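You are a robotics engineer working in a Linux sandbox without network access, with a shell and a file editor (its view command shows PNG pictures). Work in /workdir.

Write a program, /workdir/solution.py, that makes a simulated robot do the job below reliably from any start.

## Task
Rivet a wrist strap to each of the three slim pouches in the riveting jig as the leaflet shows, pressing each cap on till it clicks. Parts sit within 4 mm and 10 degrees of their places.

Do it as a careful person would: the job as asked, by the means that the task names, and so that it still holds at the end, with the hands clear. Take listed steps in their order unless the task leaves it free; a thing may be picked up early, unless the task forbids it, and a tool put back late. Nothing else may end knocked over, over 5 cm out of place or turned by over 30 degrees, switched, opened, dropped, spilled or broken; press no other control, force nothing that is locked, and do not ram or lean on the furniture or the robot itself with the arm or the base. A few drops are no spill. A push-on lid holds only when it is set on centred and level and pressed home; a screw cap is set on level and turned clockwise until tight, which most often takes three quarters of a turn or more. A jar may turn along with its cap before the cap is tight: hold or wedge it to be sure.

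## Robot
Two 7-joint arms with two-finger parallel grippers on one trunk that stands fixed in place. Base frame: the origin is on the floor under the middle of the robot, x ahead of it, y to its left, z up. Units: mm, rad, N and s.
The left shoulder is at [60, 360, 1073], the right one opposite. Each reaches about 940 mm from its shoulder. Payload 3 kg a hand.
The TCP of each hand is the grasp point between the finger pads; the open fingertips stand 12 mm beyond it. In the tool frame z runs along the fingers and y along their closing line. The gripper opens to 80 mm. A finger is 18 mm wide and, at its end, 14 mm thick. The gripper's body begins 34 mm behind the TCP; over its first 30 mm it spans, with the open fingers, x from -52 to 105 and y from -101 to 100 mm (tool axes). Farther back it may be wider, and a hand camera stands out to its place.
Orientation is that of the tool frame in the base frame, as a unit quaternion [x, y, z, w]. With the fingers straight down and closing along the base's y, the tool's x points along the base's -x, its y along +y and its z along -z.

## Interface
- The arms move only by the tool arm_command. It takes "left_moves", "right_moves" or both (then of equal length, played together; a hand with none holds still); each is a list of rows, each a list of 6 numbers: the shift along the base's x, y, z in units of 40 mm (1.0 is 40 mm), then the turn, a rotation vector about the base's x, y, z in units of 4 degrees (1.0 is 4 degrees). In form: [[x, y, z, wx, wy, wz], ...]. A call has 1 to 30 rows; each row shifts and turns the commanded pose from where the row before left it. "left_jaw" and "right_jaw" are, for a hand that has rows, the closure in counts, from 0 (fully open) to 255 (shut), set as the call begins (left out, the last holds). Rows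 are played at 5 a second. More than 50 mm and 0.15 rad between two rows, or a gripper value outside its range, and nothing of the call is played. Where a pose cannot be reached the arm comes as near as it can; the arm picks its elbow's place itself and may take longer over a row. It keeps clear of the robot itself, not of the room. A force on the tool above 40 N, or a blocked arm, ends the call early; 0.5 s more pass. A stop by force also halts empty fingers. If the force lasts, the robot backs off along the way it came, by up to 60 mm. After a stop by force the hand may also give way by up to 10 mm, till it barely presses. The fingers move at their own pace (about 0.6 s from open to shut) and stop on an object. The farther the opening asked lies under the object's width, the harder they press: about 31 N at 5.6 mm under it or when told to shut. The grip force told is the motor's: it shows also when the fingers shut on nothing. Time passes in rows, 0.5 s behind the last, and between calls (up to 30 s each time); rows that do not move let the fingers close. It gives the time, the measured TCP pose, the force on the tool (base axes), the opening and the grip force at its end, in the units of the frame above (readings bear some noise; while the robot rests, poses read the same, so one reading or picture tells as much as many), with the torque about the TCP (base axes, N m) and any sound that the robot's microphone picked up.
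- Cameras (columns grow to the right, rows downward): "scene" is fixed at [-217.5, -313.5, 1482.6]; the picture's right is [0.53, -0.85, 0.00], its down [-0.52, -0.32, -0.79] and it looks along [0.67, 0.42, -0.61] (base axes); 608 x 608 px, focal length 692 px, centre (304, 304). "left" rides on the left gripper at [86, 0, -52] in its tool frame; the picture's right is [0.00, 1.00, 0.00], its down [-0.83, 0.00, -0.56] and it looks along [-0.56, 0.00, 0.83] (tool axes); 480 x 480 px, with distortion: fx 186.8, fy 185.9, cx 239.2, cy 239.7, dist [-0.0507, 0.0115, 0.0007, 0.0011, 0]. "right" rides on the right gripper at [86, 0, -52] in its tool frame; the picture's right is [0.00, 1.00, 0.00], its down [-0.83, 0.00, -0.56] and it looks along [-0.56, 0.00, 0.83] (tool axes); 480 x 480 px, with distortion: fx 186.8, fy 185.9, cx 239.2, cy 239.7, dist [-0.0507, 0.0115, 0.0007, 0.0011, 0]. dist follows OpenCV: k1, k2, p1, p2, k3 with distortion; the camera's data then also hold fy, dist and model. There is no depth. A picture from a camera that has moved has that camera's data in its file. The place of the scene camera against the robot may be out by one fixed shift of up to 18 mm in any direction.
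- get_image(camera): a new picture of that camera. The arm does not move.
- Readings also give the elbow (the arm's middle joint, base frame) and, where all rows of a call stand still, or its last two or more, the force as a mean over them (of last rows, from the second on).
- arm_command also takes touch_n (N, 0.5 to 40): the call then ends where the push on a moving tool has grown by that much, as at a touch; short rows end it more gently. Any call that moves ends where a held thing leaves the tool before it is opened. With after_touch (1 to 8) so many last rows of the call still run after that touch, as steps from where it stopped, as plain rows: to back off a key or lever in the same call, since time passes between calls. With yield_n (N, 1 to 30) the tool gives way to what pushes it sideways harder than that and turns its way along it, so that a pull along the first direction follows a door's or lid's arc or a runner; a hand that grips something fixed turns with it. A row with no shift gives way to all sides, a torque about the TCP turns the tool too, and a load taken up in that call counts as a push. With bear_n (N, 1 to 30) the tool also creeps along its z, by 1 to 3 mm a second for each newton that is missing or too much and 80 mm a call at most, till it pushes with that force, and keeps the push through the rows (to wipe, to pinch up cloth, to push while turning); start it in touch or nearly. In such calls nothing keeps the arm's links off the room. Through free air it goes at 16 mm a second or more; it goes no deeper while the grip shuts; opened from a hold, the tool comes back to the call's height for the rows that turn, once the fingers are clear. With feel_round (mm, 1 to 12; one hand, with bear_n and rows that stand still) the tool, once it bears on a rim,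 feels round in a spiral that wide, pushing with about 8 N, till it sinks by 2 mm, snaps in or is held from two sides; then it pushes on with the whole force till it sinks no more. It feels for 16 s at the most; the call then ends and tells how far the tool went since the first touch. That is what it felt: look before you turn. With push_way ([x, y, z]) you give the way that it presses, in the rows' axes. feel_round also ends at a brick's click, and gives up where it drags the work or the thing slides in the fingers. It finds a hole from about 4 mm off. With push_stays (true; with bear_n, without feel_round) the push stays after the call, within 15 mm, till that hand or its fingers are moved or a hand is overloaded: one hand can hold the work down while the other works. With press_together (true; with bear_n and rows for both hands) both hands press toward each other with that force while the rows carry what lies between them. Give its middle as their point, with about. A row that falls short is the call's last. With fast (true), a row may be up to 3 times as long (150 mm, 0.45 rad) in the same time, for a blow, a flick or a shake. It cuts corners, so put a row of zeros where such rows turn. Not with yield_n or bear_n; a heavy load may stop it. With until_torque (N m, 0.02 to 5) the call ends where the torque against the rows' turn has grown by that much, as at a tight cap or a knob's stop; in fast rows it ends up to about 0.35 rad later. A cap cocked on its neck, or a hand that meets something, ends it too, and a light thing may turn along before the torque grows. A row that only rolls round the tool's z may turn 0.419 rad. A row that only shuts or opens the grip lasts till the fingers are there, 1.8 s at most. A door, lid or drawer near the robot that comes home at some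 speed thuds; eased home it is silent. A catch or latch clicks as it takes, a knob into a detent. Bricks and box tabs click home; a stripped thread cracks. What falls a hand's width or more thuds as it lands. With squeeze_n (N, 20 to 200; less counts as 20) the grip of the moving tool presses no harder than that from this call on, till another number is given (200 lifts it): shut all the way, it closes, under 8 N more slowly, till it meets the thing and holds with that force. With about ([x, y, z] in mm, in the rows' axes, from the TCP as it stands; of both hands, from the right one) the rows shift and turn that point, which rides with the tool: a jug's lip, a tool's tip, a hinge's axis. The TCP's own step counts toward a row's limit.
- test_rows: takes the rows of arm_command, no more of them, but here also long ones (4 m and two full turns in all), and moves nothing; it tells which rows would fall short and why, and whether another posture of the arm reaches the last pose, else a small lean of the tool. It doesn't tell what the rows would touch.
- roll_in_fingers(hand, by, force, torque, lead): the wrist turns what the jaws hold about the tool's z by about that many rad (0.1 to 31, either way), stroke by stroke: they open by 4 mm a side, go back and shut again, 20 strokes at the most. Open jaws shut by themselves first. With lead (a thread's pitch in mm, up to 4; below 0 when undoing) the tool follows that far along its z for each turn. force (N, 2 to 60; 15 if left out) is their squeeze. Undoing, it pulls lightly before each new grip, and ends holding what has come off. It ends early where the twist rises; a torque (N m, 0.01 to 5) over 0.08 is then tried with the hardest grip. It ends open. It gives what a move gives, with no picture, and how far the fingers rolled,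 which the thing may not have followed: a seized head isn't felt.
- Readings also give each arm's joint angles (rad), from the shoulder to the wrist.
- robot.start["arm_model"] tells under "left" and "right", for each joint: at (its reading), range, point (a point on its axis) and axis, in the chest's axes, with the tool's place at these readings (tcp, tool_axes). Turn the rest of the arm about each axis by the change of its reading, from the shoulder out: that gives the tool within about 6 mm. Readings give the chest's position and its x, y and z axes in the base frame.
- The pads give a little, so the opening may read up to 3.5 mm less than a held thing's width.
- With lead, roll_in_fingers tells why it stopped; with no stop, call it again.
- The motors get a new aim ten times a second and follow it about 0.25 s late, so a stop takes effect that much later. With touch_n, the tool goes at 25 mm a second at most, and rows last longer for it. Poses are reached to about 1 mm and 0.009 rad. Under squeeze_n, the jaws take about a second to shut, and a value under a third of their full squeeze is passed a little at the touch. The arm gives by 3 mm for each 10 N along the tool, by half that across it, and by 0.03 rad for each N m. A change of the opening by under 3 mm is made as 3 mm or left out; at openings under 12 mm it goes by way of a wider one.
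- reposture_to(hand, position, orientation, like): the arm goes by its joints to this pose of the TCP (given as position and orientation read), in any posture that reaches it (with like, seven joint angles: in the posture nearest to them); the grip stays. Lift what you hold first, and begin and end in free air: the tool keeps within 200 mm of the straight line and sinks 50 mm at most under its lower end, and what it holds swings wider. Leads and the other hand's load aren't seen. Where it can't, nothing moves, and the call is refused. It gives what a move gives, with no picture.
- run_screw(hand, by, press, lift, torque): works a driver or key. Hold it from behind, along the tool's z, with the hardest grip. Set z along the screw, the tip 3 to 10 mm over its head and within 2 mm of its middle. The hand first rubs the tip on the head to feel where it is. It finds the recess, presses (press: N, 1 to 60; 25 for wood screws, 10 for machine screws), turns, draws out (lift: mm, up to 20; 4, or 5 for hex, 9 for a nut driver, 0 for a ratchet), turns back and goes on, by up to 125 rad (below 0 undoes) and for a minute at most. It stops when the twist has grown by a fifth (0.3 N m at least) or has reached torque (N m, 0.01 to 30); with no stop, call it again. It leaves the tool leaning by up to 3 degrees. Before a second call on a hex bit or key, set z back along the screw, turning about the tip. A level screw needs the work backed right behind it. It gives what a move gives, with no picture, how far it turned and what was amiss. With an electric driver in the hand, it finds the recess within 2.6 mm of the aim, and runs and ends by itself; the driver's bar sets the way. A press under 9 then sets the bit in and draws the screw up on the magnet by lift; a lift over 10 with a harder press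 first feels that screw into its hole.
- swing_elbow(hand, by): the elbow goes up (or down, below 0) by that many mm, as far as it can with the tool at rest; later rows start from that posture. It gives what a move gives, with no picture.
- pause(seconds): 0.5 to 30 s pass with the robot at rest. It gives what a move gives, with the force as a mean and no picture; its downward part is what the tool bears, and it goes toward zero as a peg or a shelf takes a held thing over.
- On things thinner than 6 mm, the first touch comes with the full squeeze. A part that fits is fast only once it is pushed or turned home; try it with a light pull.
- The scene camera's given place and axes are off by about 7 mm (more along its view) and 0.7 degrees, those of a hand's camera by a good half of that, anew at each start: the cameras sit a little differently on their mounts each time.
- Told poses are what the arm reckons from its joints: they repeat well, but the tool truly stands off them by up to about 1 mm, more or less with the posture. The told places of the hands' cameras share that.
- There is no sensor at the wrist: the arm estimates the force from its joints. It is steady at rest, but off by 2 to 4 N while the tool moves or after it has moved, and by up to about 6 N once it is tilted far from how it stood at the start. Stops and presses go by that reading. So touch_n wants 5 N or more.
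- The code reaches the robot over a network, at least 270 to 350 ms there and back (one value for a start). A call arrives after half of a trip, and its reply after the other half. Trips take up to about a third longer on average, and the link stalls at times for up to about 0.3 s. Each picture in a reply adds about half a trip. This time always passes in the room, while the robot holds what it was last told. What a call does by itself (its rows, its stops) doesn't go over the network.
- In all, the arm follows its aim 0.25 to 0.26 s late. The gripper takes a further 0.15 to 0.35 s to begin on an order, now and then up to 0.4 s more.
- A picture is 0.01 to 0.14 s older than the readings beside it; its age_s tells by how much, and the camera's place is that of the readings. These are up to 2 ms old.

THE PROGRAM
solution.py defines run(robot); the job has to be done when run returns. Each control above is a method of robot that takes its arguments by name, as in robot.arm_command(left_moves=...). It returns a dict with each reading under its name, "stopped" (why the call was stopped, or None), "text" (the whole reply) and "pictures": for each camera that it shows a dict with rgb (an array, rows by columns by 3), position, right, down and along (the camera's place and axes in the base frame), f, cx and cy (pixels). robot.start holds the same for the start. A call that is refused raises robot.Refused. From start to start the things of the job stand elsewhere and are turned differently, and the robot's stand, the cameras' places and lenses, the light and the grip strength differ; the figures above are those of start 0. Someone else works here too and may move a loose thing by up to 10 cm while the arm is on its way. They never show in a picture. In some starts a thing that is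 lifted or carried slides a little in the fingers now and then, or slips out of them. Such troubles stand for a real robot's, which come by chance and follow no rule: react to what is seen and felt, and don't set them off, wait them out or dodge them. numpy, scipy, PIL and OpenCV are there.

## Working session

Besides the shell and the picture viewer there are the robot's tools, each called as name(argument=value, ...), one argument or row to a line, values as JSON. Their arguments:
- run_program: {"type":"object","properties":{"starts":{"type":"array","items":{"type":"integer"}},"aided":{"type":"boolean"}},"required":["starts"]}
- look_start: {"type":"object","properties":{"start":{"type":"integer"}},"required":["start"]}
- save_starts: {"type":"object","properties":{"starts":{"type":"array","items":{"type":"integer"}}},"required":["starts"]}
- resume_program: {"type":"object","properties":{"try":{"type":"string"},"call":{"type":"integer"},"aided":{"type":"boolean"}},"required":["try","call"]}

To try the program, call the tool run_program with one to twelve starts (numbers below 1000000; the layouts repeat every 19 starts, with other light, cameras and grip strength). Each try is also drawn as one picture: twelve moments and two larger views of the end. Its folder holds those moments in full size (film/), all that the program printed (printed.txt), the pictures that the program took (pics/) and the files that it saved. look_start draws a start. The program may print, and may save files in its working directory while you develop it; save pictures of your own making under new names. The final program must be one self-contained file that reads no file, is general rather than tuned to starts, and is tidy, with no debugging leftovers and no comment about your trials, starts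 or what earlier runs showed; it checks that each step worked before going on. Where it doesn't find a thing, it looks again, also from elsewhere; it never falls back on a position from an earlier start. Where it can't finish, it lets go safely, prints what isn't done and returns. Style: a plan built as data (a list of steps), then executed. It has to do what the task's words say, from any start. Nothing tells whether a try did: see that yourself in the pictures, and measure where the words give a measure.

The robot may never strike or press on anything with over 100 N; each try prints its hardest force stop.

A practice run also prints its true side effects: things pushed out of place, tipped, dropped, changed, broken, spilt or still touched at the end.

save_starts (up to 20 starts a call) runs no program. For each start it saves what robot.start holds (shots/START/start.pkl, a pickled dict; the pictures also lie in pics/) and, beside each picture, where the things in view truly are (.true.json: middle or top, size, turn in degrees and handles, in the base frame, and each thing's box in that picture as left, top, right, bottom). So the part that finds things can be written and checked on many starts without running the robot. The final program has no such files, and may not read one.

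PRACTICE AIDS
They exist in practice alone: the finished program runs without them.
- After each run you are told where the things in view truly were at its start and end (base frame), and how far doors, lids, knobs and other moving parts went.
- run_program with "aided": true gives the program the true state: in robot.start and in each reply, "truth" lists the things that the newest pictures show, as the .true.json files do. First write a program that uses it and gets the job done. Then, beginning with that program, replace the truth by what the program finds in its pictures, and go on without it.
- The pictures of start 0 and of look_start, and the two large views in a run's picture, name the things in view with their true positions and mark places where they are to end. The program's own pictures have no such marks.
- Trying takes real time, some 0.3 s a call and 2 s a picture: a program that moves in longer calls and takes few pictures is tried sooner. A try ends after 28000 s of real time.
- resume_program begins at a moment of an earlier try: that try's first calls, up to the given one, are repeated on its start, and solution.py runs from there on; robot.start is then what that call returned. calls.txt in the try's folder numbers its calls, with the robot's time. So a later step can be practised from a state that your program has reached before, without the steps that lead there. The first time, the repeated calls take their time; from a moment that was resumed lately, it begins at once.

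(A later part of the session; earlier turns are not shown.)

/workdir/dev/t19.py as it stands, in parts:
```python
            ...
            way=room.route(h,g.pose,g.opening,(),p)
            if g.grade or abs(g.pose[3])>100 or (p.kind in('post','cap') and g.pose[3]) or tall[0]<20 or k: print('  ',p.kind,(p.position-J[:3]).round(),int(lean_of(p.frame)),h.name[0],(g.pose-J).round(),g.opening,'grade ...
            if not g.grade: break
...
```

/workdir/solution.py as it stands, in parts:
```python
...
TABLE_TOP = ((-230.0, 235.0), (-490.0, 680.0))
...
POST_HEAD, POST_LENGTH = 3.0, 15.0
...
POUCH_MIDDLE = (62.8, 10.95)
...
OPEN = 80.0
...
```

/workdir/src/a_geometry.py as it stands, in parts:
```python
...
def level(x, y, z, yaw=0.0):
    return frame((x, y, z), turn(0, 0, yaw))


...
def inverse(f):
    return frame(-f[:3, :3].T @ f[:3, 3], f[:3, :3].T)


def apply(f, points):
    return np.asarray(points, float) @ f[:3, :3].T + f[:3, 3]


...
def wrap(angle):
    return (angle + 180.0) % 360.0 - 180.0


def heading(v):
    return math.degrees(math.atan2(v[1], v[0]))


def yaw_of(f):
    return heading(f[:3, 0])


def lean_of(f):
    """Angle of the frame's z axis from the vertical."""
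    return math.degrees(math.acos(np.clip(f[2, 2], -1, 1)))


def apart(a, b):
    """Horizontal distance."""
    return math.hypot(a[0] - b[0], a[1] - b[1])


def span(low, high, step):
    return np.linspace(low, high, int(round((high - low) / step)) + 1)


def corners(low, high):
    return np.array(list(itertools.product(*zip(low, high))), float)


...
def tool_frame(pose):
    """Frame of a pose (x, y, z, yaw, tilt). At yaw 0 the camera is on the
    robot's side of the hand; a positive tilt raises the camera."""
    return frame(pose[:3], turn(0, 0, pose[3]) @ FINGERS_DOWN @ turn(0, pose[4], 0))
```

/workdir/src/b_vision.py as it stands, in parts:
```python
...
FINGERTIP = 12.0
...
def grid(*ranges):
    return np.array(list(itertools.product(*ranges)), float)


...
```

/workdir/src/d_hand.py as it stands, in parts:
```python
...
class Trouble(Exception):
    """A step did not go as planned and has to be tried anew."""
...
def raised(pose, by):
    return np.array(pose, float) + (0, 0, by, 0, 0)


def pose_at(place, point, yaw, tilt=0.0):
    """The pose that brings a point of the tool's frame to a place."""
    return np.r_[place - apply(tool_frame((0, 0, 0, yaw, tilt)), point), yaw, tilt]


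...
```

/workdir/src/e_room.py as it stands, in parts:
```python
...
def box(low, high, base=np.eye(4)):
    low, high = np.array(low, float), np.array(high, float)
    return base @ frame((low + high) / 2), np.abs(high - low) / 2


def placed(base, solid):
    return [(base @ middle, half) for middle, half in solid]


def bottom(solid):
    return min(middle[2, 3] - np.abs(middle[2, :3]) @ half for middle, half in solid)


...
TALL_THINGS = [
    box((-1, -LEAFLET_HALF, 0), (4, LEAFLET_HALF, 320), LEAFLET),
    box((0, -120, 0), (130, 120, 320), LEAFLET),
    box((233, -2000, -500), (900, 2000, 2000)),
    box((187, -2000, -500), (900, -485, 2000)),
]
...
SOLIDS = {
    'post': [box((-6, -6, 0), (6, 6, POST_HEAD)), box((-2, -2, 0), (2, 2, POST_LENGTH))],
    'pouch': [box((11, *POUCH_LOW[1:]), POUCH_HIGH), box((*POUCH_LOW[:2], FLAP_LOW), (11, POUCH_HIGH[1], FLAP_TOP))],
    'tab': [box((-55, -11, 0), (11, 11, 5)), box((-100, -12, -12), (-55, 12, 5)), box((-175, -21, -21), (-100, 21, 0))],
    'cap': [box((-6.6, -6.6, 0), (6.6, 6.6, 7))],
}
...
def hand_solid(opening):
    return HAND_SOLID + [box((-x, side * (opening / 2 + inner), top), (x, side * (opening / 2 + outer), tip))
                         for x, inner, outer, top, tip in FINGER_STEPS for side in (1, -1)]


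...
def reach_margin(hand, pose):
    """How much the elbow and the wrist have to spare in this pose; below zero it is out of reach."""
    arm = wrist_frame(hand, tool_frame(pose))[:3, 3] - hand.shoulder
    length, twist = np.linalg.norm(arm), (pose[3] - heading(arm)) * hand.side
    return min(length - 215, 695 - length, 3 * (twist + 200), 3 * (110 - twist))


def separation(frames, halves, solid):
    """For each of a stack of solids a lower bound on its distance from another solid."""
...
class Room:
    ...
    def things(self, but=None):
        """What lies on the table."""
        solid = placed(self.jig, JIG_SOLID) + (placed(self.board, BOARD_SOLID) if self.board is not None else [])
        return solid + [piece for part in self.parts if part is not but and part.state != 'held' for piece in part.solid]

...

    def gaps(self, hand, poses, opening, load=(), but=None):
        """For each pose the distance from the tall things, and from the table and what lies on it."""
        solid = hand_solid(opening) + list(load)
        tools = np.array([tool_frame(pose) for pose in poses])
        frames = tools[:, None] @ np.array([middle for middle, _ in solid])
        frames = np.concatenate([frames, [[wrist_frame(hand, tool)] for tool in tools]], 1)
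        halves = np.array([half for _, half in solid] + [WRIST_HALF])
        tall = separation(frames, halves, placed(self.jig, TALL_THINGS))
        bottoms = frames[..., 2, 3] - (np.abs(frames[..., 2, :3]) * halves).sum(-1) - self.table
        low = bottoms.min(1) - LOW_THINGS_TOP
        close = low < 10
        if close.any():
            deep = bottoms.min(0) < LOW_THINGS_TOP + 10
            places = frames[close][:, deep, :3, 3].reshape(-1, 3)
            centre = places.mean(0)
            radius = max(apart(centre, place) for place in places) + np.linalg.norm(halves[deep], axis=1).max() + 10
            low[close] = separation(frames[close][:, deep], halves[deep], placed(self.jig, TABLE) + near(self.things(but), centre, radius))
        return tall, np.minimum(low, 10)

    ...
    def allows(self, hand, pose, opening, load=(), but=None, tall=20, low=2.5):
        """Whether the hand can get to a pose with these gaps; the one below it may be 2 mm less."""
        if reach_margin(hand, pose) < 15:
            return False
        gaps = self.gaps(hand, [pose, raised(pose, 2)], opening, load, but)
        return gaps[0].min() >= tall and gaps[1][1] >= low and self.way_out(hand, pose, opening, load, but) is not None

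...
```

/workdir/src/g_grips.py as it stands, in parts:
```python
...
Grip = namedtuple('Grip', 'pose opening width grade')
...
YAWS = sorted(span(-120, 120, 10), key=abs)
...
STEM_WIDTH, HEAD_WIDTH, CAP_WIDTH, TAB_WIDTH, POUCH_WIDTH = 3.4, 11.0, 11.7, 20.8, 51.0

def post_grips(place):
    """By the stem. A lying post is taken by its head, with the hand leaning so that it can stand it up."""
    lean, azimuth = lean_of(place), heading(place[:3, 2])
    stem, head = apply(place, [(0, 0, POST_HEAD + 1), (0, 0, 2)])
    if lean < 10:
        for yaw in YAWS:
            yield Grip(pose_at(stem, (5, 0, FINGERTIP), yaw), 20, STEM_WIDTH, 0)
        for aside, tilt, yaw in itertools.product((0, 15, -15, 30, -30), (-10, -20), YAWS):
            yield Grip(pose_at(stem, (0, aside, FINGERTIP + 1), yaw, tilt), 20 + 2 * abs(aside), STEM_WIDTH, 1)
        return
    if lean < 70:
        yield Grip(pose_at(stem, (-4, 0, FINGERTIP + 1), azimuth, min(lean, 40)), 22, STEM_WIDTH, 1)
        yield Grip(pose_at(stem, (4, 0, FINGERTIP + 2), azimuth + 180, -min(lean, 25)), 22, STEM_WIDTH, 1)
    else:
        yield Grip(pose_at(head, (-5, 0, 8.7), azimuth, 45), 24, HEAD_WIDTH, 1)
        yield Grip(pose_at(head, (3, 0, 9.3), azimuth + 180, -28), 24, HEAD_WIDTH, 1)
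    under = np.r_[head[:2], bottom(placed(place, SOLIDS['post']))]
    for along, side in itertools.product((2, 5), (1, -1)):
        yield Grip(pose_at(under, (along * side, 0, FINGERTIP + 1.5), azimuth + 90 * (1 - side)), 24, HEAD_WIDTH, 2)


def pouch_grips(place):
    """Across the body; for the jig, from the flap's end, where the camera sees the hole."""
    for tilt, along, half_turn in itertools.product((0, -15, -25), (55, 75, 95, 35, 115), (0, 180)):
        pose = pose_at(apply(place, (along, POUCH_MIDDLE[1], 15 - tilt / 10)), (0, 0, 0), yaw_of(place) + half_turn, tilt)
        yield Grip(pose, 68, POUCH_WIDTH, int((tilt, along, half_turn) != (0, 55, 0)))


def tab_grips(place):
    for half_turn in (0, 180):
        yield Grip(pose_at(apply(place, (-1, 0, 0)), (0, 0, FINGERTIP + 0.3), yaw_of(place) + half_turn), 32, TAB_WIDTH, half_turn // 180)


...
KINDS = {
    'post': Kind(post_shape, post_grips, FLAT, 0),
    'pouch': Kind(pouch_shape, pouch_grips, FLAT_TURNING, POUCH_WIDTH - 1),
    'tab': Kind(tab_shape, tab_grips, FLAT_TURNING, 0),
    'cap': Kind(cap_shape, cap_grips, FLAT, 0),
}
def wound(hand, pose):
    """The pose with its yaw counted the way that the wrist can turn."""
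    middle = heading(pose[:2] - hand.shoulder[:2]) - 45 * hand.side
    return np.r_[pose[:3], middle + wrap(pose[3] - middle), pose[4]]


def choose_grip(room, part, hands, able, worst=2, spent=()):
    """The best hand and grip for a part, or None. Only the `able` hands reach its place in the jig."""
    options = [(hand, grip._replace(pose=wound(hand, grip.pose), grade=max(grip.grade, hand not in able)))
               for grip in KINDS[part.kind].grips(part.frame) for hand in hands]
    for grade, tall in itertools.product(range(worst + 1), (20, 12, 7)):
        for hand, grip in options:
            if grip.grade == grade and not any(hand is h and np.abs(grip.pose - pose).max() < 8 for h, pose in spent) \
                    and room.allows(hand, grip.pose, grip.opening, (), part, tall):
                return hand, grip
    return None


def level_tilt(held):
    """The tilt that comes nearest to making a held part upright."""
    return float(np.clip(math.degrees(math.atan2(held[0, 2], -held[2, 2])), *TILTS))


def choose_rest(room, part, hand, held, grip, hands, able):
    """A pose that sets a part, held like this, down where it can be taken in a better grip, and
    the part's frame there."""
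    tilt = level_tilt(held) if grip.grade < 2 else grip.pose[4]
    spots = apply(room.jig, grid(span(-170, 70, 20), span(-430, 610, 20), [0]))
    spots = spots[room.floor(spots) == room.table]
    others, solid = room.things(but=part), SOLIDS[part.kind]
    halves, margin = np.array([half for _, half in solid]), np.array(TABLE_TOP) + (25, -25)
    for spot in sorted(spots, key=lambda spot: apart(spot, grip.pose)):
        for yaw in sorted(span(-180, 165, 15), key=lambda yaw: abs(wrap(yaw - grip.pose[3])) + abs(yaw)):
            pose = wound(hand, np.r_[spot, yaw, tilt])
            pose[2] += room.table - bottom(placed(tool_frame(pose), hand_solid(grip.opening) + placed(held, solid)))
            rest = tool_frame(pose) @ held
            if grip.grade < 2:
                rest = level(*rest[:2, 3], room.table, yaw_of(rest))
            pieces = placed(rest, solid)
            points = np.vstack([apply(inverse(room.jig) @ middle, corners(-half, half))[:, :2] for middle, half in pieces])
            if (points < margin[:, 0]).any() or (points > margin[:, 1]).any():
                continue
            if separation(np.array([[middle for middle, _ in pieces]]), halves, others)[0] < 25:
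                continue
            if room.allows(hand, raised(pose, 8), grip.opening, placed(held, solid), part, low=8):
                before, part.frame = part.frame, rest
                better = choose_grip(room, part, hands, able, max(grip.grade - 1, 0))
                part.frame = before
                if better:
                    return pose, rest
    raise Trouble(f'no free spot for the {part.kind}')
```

View /workdir/tmp/a.png

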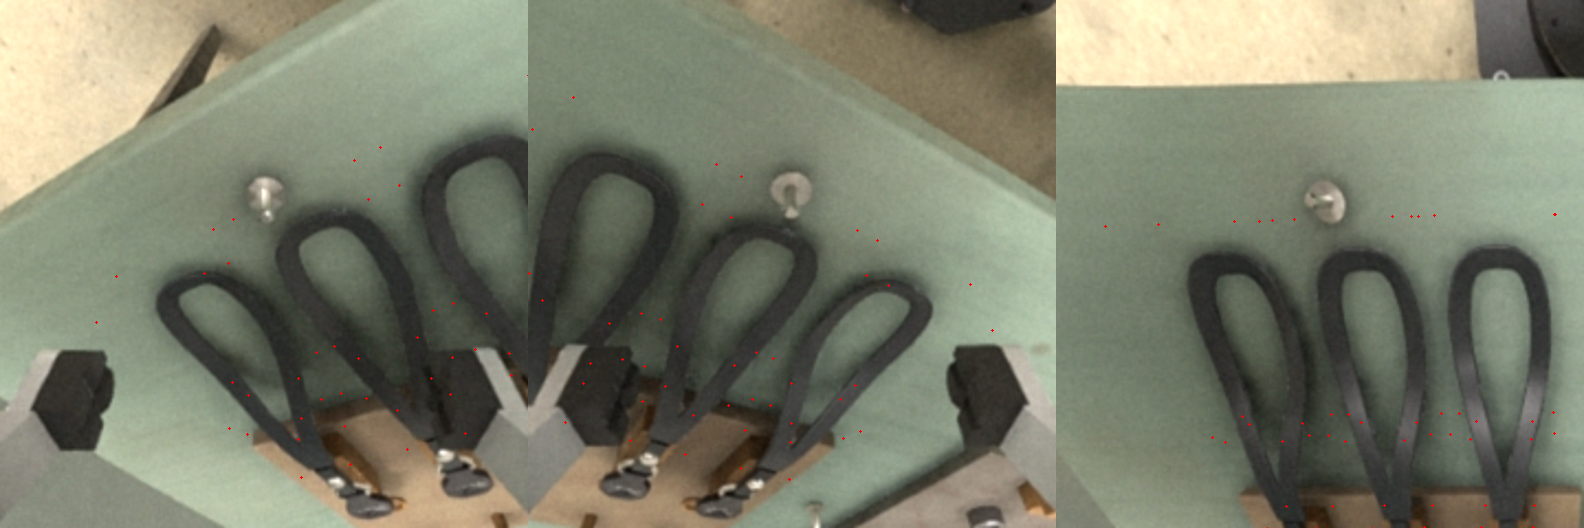

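```bash
cd /workdir && python - <<'E'
p='src/e_room.py'; s=open(p).read()
s=s.replace("box((-100, -12, -12), (-55, 12, 5)), box((-175, -21, -21), (-100, 21, 0))]","box((-100, -10, -14), (-55, 10, 5)), box((-164, -18, -21), (-100, 18, -14))]")
s=s.replace("""        tall = separation(frames, halves, placed(self.jig, TALL_THINGS))
""","""        tall = separation(frames, halves, placed(self.jig, TALL_THINGS))
        if only_tall:
            return tall
""")
s=s.replace("def gaps(self, hand, poses, opening, load=(), but=None):","def gaps(self, hand, poses, opening, load=(), but=None, only_tall=False):")
open(p,'w').write(s)
p='src/g_grips.py'; s=open(p).read()
a=s.index("def post_grips"); b=s.index("def tab_grips")
s=s[:a]+'''def post_grips(place):
    """By the stem; in a corner, with one finger sweeping it in. A lying post is taken by its head
    with the hand leaning, so that it can be stood up, or else it is first moved into the open."""
    lean, azimuth = lean_of(place), heading(place[:3, 2])
    head, stem, tip = apply(place, [(0, 0, 2), (0, 0, POST_HEAD + 1), (0, 0, POST_LENGTH)])
    if lean < 10:
        for yaw in YAWS:
            yield Grip(pose_at(stem, (5, 0, FINGERTIP), yaw), 20, STEM_WIDTH, 0)
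        for along, aside, tilt, yaw in itertools.product((0, -5), (0, 15, 32), (-5, -10, -20), span(-40, 40, 5)):
            yield Grip(pose_at(stem, (along, aside, FINGERTIP + 1), yaw, tilt), min(OPEN, 20 + 2 * aside), STEM_WIDTH, 1)
            yield Grip(pose_at(stem, (along, -aside, FINGERTIP + 1), yaw, tilt), min(OPEN, 20 + 2 * aside), STEM_WIDTH, 1)
    elif lean < 70:
        yield Grip(pose_at(stem, (-4, 0, FINGERTIP + 1), azimuth, min(lean, 40)), 22, STEM_WIDTH, 1)
        yield Grip(pose_at(stem, (4, 0, FINGERTIP + 2), azimuth + 180, -min(lean, 25)), 22, STEM_WIDTH, 1)
    else:
        yield Grip(pose_at(head, (-5, 0, 8.7), azimuth, 45), 24, HEAD_WIDTH, 1)
        yield Grip(pose_at(head, (3, 0, 9.3), azimuth + 180, -28), 24, HEAD_WIDTH, 1)
        under = np.r_[tip[:2], bottom(placed(place, SOLIDS['post']))]
        for askew, half_turn in itertools.product((0, 10, -10, 20, -20, 30, -30), (0, 180)):
            yield Grip(pose_at(under, (0, 0, FINGERTIP + 1), azimuth + half_turn + askew), 18 + abs(askew) / 10, STEM_WIDTH, 2)


def pouch_grips(place):
    """Across the body; for the jig, from the flap's end, where the camera sees the hole."""
    for tilt, along, half_turn in itertools.product((0, -20, 20, 40), (55, 75, 95, 35, 115, 25), (0, 180)):
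        pose = pose_at(apply(place, (along, POUCH_MIDDLE[1], 15 + abs(tilt) / 15)), (0, 0, 0), yaw_of(place) + half_turn, tilt)
        yield Grip(pose, 68, POUCH_WIDTH, int((tilt, along, half_turn) != (0, 55, 0)))


'''+s[b:]
a=s.index("def choose_grip"); b=s.index("def level_tilt")
s=s[:a]+'''def choose_grip(room, part, hands, able, limit=math.inf, spent=()):
    """The easiest hand and grip for a part, or None. Only the `able` hands reach its place in the
    jig. Setting the part down once counts 10 toward the limit, a tight place up to 20."""
    options = []
    for rank, hand in enumerate(hands):
        grips = [grip._replace(pose=wound(hand, grip.pose), grade=max(grip.grade, int(hand not in able)))
                 for grip in KINDS[part.kind].grips(part.frame) if 10 * grip.grade < limit]
        gaps = room.gaps(hand, [grip.pose for grip in grips], 40, only_tall=True) if grips else []
        for grip, gap in zip(grips, gaps):
            effort = (10 * grip.grade + 1.2 * max(0, 20 - gap) + 0.05 * max(0, 80 - reach_margin(hand, grip.pose)) + rank
                      + 0.01 * (abs(grip.pose[3]) + abs(grip.pose[4])) + 0.1 * (grip.opening - grips[0].opening)
                      + 8 * sum(hand is used and np.abs(grip.pose - pose).max() < 8 for used, pose in spent))
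            if effort < limit and gap > 2.5:
                options.append((effort, hand, grip))
    for _, hand, grip in sorted(options, key=lambda option: option[0]):
        if room.allows(hand, grip.pose, grip.opening, (), part, tall=2.5):
            return hand, grip
    return None


'''+s[b:]
a=s.index("def choose_rest")
s=s[:a]+'''def is_free(room, part, place):
    """Whether a part could lie at this place on the table, well apart from the other things."""
    pieces = placed(place, SOLIDS[part.kind])
    points = np.vstack([apply(inverse(room.jig) @ middle, corners(-half, half))[:, :2] for middle, half in pieces])
    low, high = np.transpose(TABLE_TOP)
    frames, halves = (np.array(column) for column in zip(*pieces))
    return (points > low + 25).all() and (points < high - 25).all() and separation(frames[None], halves, room.things(but=part))[0] > 25


def choose_rest(room, part, hand, held, grip, hands, able):
    """A pose that sets a part, held like this, down where it can be taken in a better grip, and
    the part's frame there."""
    tilt = level_tilt(held) if grip.grade < 2 else grip.pose[4]
    load = placed(held, SOLIDS[part.kind])
    height = room.table - bottom(placed(tool_frame((0, 0, 0, 0, tilt)), hand_solid(grip.opening) + load))
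    twist = yaw_of(tool_frame((0, 0, 0, 0, tilt)) @ held)
    yaws = sorted(span(-180, 165, 15), key=lambda yaw: yaw ** 2 + wrap(yaw + twist) ** 2)
    spots = sorted(apply(room.jig, grid(span(-170, 50, 20), span(-430, 610, 20), [0])), key=lambda spot: apart(spot, grip.pose))
    for spot, yaw in itertools.product(spots, yaws):
        pose = wound(hand, np.r_[spot[:2], height, yaw, tilt])
        rest = tool_frame(pose) @ held
        if grip.grade < 2:
            rest = level(*rest[:2, 3], room.table, yaw_of(rest))
        if reach_margin(hand, pose) > 40 and is_free(room, part, rest) and room.allows(hand, raised(pose, 8), grip.opening, load, part, low=8):
            before, part.frame = part.frame, rest
            better = choose_grip(room, part, hands, able, 10 * max(grip.grade - 1, 0) + 4)
            part.frame = before
            if better:
                return pose, rest
    raise Trouble(f'no free spot for the {part.kind}')
'''
open(p,'w').write(s)
E
cd dev; sed -i "s/or tall\[0\]<20 or k/or tall[0]<15 or k/; s/(p.kind in('post','cap') and g.pose\[3\])/(p.kind in('post','cap') and abs(g.pose[3])>25)/" t19.py; python t19.py
```

```text
0 [['l', 'r'], ['l', 'r'], ['l']]
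   pouch [-49. 527.   0.] 0 l [ -70.  475.   15. -123.    0.] 68 grade 0 gaps [200.] [3.] way 2 2 0.1
1 [['l', 'r'], ['l', 'r'], ['l']]
   post [ 184. -364.    0.] 0 r [ 179. -365.   16.    5.  -20.] 20 grade 1 gaps [17.] [1.9] way 2 3 0.4
        rest [  49. -410.   16.  -60.  -20.] 0.5
   post [  51. -414.    0.] 0 r [  56. -414.   16.    0.    0.] 20 grade 0 gaps [78.] [4.] way 2 2 0.8
2 [['l', 'r'], ['l', 'r'], ['l', 'r']]
   post [ -23. -230.    7.] 109 r [ -24. -225.   16.  105.   45.] 24 grade 1 gaps [52.] [1.] way 2 2 0.0
        rest [ -30. -210.   15.  150.  -30.] 0.1
   post [ -37. -206.    0.] 0 r [ -32. -206.   16.    0.    0.] 20 grade 0 gaps [106.] [4.] way 2 2 0.5
   pouch [ 67. 254.   0.] 0 l [  88.  272.   18. -163.   40.] 68 grade 1 gaps [16.] [2.7] way 2 2 0.1
        rest [  50.  270.   18. -180.   40.] 0.1
   pouch [ 25. 259.   0.] 0 l [ 80. 270.  15.   0.   0.] 68 grade 0 gaps [22.] [3.] way 2 2 0.2
   pouch [-33. 282.   0.] 0 l [ -89.  277.   15. -186.    0.] 68 grade 0 gaps [111.] [3.] way 2 2 0.1
   post [-140. -277.    9.] 0 l [-138. -281.   25.  -60.    0.] 20 grade 0 gaps [160.] [3.2] way 2 3 0.4
3 [['l', 'r'], ['l', 'r'], ['l', 'r']]
   post [-190. -311.    0.] 0 l [-191. -311.   17.   -0.   -5.] 20 grade 1 gaps [247.] [4.2] way 2 3 0.4
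        rest [-171. -409.   17.  -45.   -5.] 0.7
   post [-171. -410.    0.] 0 l [-166. -410.   16.   -0.    0.] 20 grade 0 gaps [230.] [4.] way 2 3 1.1
4 [['l', 'r'], ['l', 'r'], ['l', 'r']]
   post [  74. -244.    7.] 109 r [  88. -243.   13.  185.    0.] 18.0 grade 2 gaps [14.] [1.] way 3 3 0.1
        rest [ -10. -190.   13.    0.    0.] 0.3
   post [   4. -190.    7.] 108 r [   0. -190.   16.    0.  -28.] 24 grade 1 gaps [94.] [0.9] way 2 3 0.4
        rest [ -90. -190.   15.  135.   48.] 1.0
   post [ -85. -195.    0.] 0 r [ -80. -195.   16.    0.    0.] 20 grade 0 gaps [151.] [4.] way 2 2 1.3
5 [['l', 'r'], ['l', 'r'], ['l', 'r']]
   post [  52. -223.    7.] 109 r [  53. -209.   13.   57.    0.] 21.0 grade 2 gaps [19.] [1.] way 2 2 0.0
        rest [  30. -190.   13.  150.    0.] 0.2
   post [  44. -190.    7.] 109 r [  40. -190.   16.    0.  -28.] 24 grade 1 gaps [56.] [0.9] way 2 2 0.2
        rest [ -70. -190.   15.  150.   48.] 0.9
   post [ -64. -194.    0.] 0 r [ -59. -194.   16.    0.    0.] 20 grade 0 gaps [131.] [4.] way 2 2 1.3
   pouch [121. 412.   0.] 0 l [ 95. 462.  15. 106.   0.] 68 grade 0 gaps [35.] [3.] way 2 2 0.1
6 [['l', 'r'], ['l', 'r'], ['l']]
   NONE post [ 193.32 -241.18    0.  ]
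   pouch [-20. 434.   0.] 0 l [-109.  467.   15.  -27.    0.] 68 grade 1 gaps [238.] [3.] way 2 2 0.1
        rest [-108.  471.   15.   90.    0.] 0.1
   pouch [-118.  566.    0.] 0 l [-108.  511.   15.  -90.    0.] 68 grade 0 gaps [239.] [3.] way 2 2 0.1
7 [['l', 'r'], ['l', 'r'], ['l', 'r']]
   post [  76. -207.    0.] 0 r [  69. -207.   16.    0.  -10.] 20 grade 1 gaps [23.] [2.6] way 2 2 0.3
        rest [  49. -210.   16.  -15.  -10.] 0.4
   post [  56. -212.    0.] 0 r [  60. -209.   16.   40.    0.] 20 grade 0 gaps [21.] [4.] way 2 2 0.8
8 [['l', 'r'], ['l', 'r'], ['l', 'r']]
   pouch [ 79. 386.   0.] 0 l [  39.  347.   15. -147.    0.] 68 grade 0 gaps [60.] [3.] way 2 2 0.1
   post [ 119. -295.    0.] 0 r [ 123. -292.   16.   30.    0.] 20 grade 0 gaps [26.] [4.] way 2 2 0.4
9 [['l', 'r'], ['l', 'r'], ['l']]
   post [ 194. -254.    0.] 0 r [ 177. -282.   17.  -20.   -5.] 80.0 grade 1 gaps [3.] [3.8] way 4 4 0.4
        rest [  48. -370.   17.  -30.   -5.] 0.6
   post [  69. -346.    0.] 0 r [  74. -346.   16.    0.    0.] 20 grade 0 gaps [33.] [4.] way 2 2 1.0
10 [['l', 'r'], ['l', 'r'], ['l']]
   post [-150. -392.    0.] 0 r [-148. -388.   16.   70.    0.] 20 grade 0 gaps [231.] [4.] way 2 2 0.4
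   pouch [-14. 231.   0.] 0 l [ -70.  224.   15. -184.    0.] 68 grade 0 gaps [88.] [3.] way 2 2 0.1
   pouch [125. 447.   0.] 0 l [ 115.  392.   15. -111.    0.] 68 grade 0 gaps [15.] [3.] way 2 2 0.1
11 [['l', 'r'], ['l', 'r'], ['l', 'r']]
   post [   9. -265.    7.] 109 r [  13. -265.   16.  186.  -28.] 24 grade 1 gaps [21.] [0.9] way 2 2 0.0
        rest [  49. -270.   15.  -75.   48.] 0.2
   post [  47. -263.    0.] 0 r [  52. -263.   16.    0.    0.] 20 grade 0 gaps [35.] [4.] way 2 2 0.6
   post [  65. -193.    0.] 0 r [  69. -190.   16.   40.    0.] 20 grade 0 gaps [13.] [4.] way 2 2 0.4
   pouch [ 90. 518.   0.] 0 l [  65.  467.   15. -128.    0.] 68 grade 0 gaps [76.] [3.] way 2 2 0.1
12 [['l', 'r'], ['l', 'r'], ['l']]
13 [['l', 'r'], ['l', 'r'], ['l', 'r']]
   pouch [175. 469.   0.] 0 l [119. 467.  15. -10.   0.] 68 grade 1 gaps [62.] [3.] way 2 2 0.1
        rest [ 52. 470.  15. -90.   0.] 0.1
   pouch [ 63. 415.   0.] 0 l [ 52. 470.  15.  90.   0.] 68 grade 0 gaps [80.] [3.] way 2 2 0.1
14 [['l', 'r'], ['l', 'r'], ['l', 'r']]
   post [ 180. -298.    0.] 0 r [ 178. -330.   16.    5.  -20.] 80.0 grade 1 gaps [19.] [1.9] way 2 2 0.4
        rest [  50. -230.   16.   60.  -20.] 0.6
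   post [  24. -210.    0.] 0 r [  29. -210.   16.    0.    0.] 20 grade 0 gaps [49.] [4.] way 2 2 0.9
   pouch [160. 328.   0.] 0 l [ 85. 323.  15.  -4.   0.] 68 grade 1 gaps [31.] [3.] way 2 2 0.1
        rest [ 50. 330.  15. -90.   0.] 0.1
   pouch [ 61. 255.   0.] 0 l [ 50. 310.  15.  90.   0.] 68 grade 0 gaps [67.] [3.] way 2 2 0.1
   pouch [-25. 527.   0.] 0 l [-74. 499.  15.  18.   0.] 68 grade 1 gaps [234.] [3.] way 2 2 0.1
        rest [-69. 490.  15. -90.   0.] 0.1
   pouch [-59. 435.   0.] 0 l [-69. 490.  15.  90.   0.] 68 grade 0 gaps [179.] [3.] way 2 2 0.1
15 [['l', 'r'], ['l', 'r'], ['l', 'r']]
   post [ -52. -178.    4.] 40 l [ -51. -173.   21. -103.  -25.] 22 grade 1 gaps [66.] [3.4] way 2 3 0.1
        rest [-131. -129.   16.   -0.   15.] 0.7
   post [-138. -129.    0.] 0 r [-133. -129.   16.    0.    0.] 20 grade 0 gaps [199.] [4.] way 2 3 1.0
   pouch [-54. 259.   0.] 0 l [-107.  238.   15. -170.    0.] 68 grade 0 gaps [122.] [3.] way 2 2 0.1
   pouch [168. 300.   0.] 0 l [ 93. 302.  15. -10.   0.] 68 grade 1 gaps [32.] [3.] way 2 2 0.1
        rest [  51.  290.   15. -165.    0.] 0.1
   pouch [-18. 260.   0.] 0 l [ 32. 285.  15.  15.   0.] 68 grade 0 gaps [49.] [3.] way 2 2 0.2
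   post [ 139. -288.    0.] 0 r [ 138. -289.   17.   35.   -5.] 20 grade 1 gaps [21.] [4.2] way 2 2 0.4
        rest [  48. -390.   17.   15.   -5.] 0.6
   post [  49. -390.    0.] 0 r [  54. -390.   16.    0.    0.] 20 grade 0 gaps [77.] [4.] way 2 2 0.9
16 [['l', 'r'], ['l', 'r'], ['l']]
   post [  87. -244.    0.] 0 l [  87. -249.   16.  -90.    0.] 20 grade 0 gaps [18.] [4.] way 2 3 0.4
   post [ 159. -383.    0.] 0 r [ 153. -382.   17.   -5.   -5.] 20 grade 1 gaps [21.] [3.8] way 2 2 0.4
        rest [  49. -390.   17.   90.   -5.] 0.4
   post [  49. -384.    0.] 0 r [  54. -384.   16.    0.    0.] 20 grade 0 gaps [71.] [4.] way 2 2 0.8
   pouch [121. 493.   0.] 0 l [  72.  465.   15. -161.    0.] 68 grade 0 gaps [52.] [3.] way 2 2 0.1
17 [['l', 'r'], ['l', 'r'], ['l']]
   NONE post [  49.25 -209.34    6.77]
   pouch [ 22. 214.   0.] 0 l [-54. 221.  15. -14.   0.] 68 grade 1 gaps [124.] [3.] way 2 2 0.1
        rest [ -50.  230.   15. -180.    0.] 0.1
   pouch [-125.  219.    0.] 0 l [-70. 230.  15.  -0.   0.] 68 grade 0 gaps [142.] [3.] way 2 2 0.1
18 [['l', 'r'], ['l'], ['l']]
   post [ 166. -292.    0.] 0 r [ 140. -272.   16.   40.  -10.] 80.0 grade 1 gaps [13.] [2.6] way 2 2 0.4
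        rest [  49. -430.   16.  -45.  -10.] 1.0
   post [  31. -458.    0.] 0 r [  36. -458.   16.    0.    0.] 20 grade 0 gaps [97.] [4.] way 2 2 1.3
   pouch [ 36. 565.   0.] 0 l [  27.  509.   15. -111.    0.] 68 grade 0 gaps [104.] [3.] way 2 2 0.1
```

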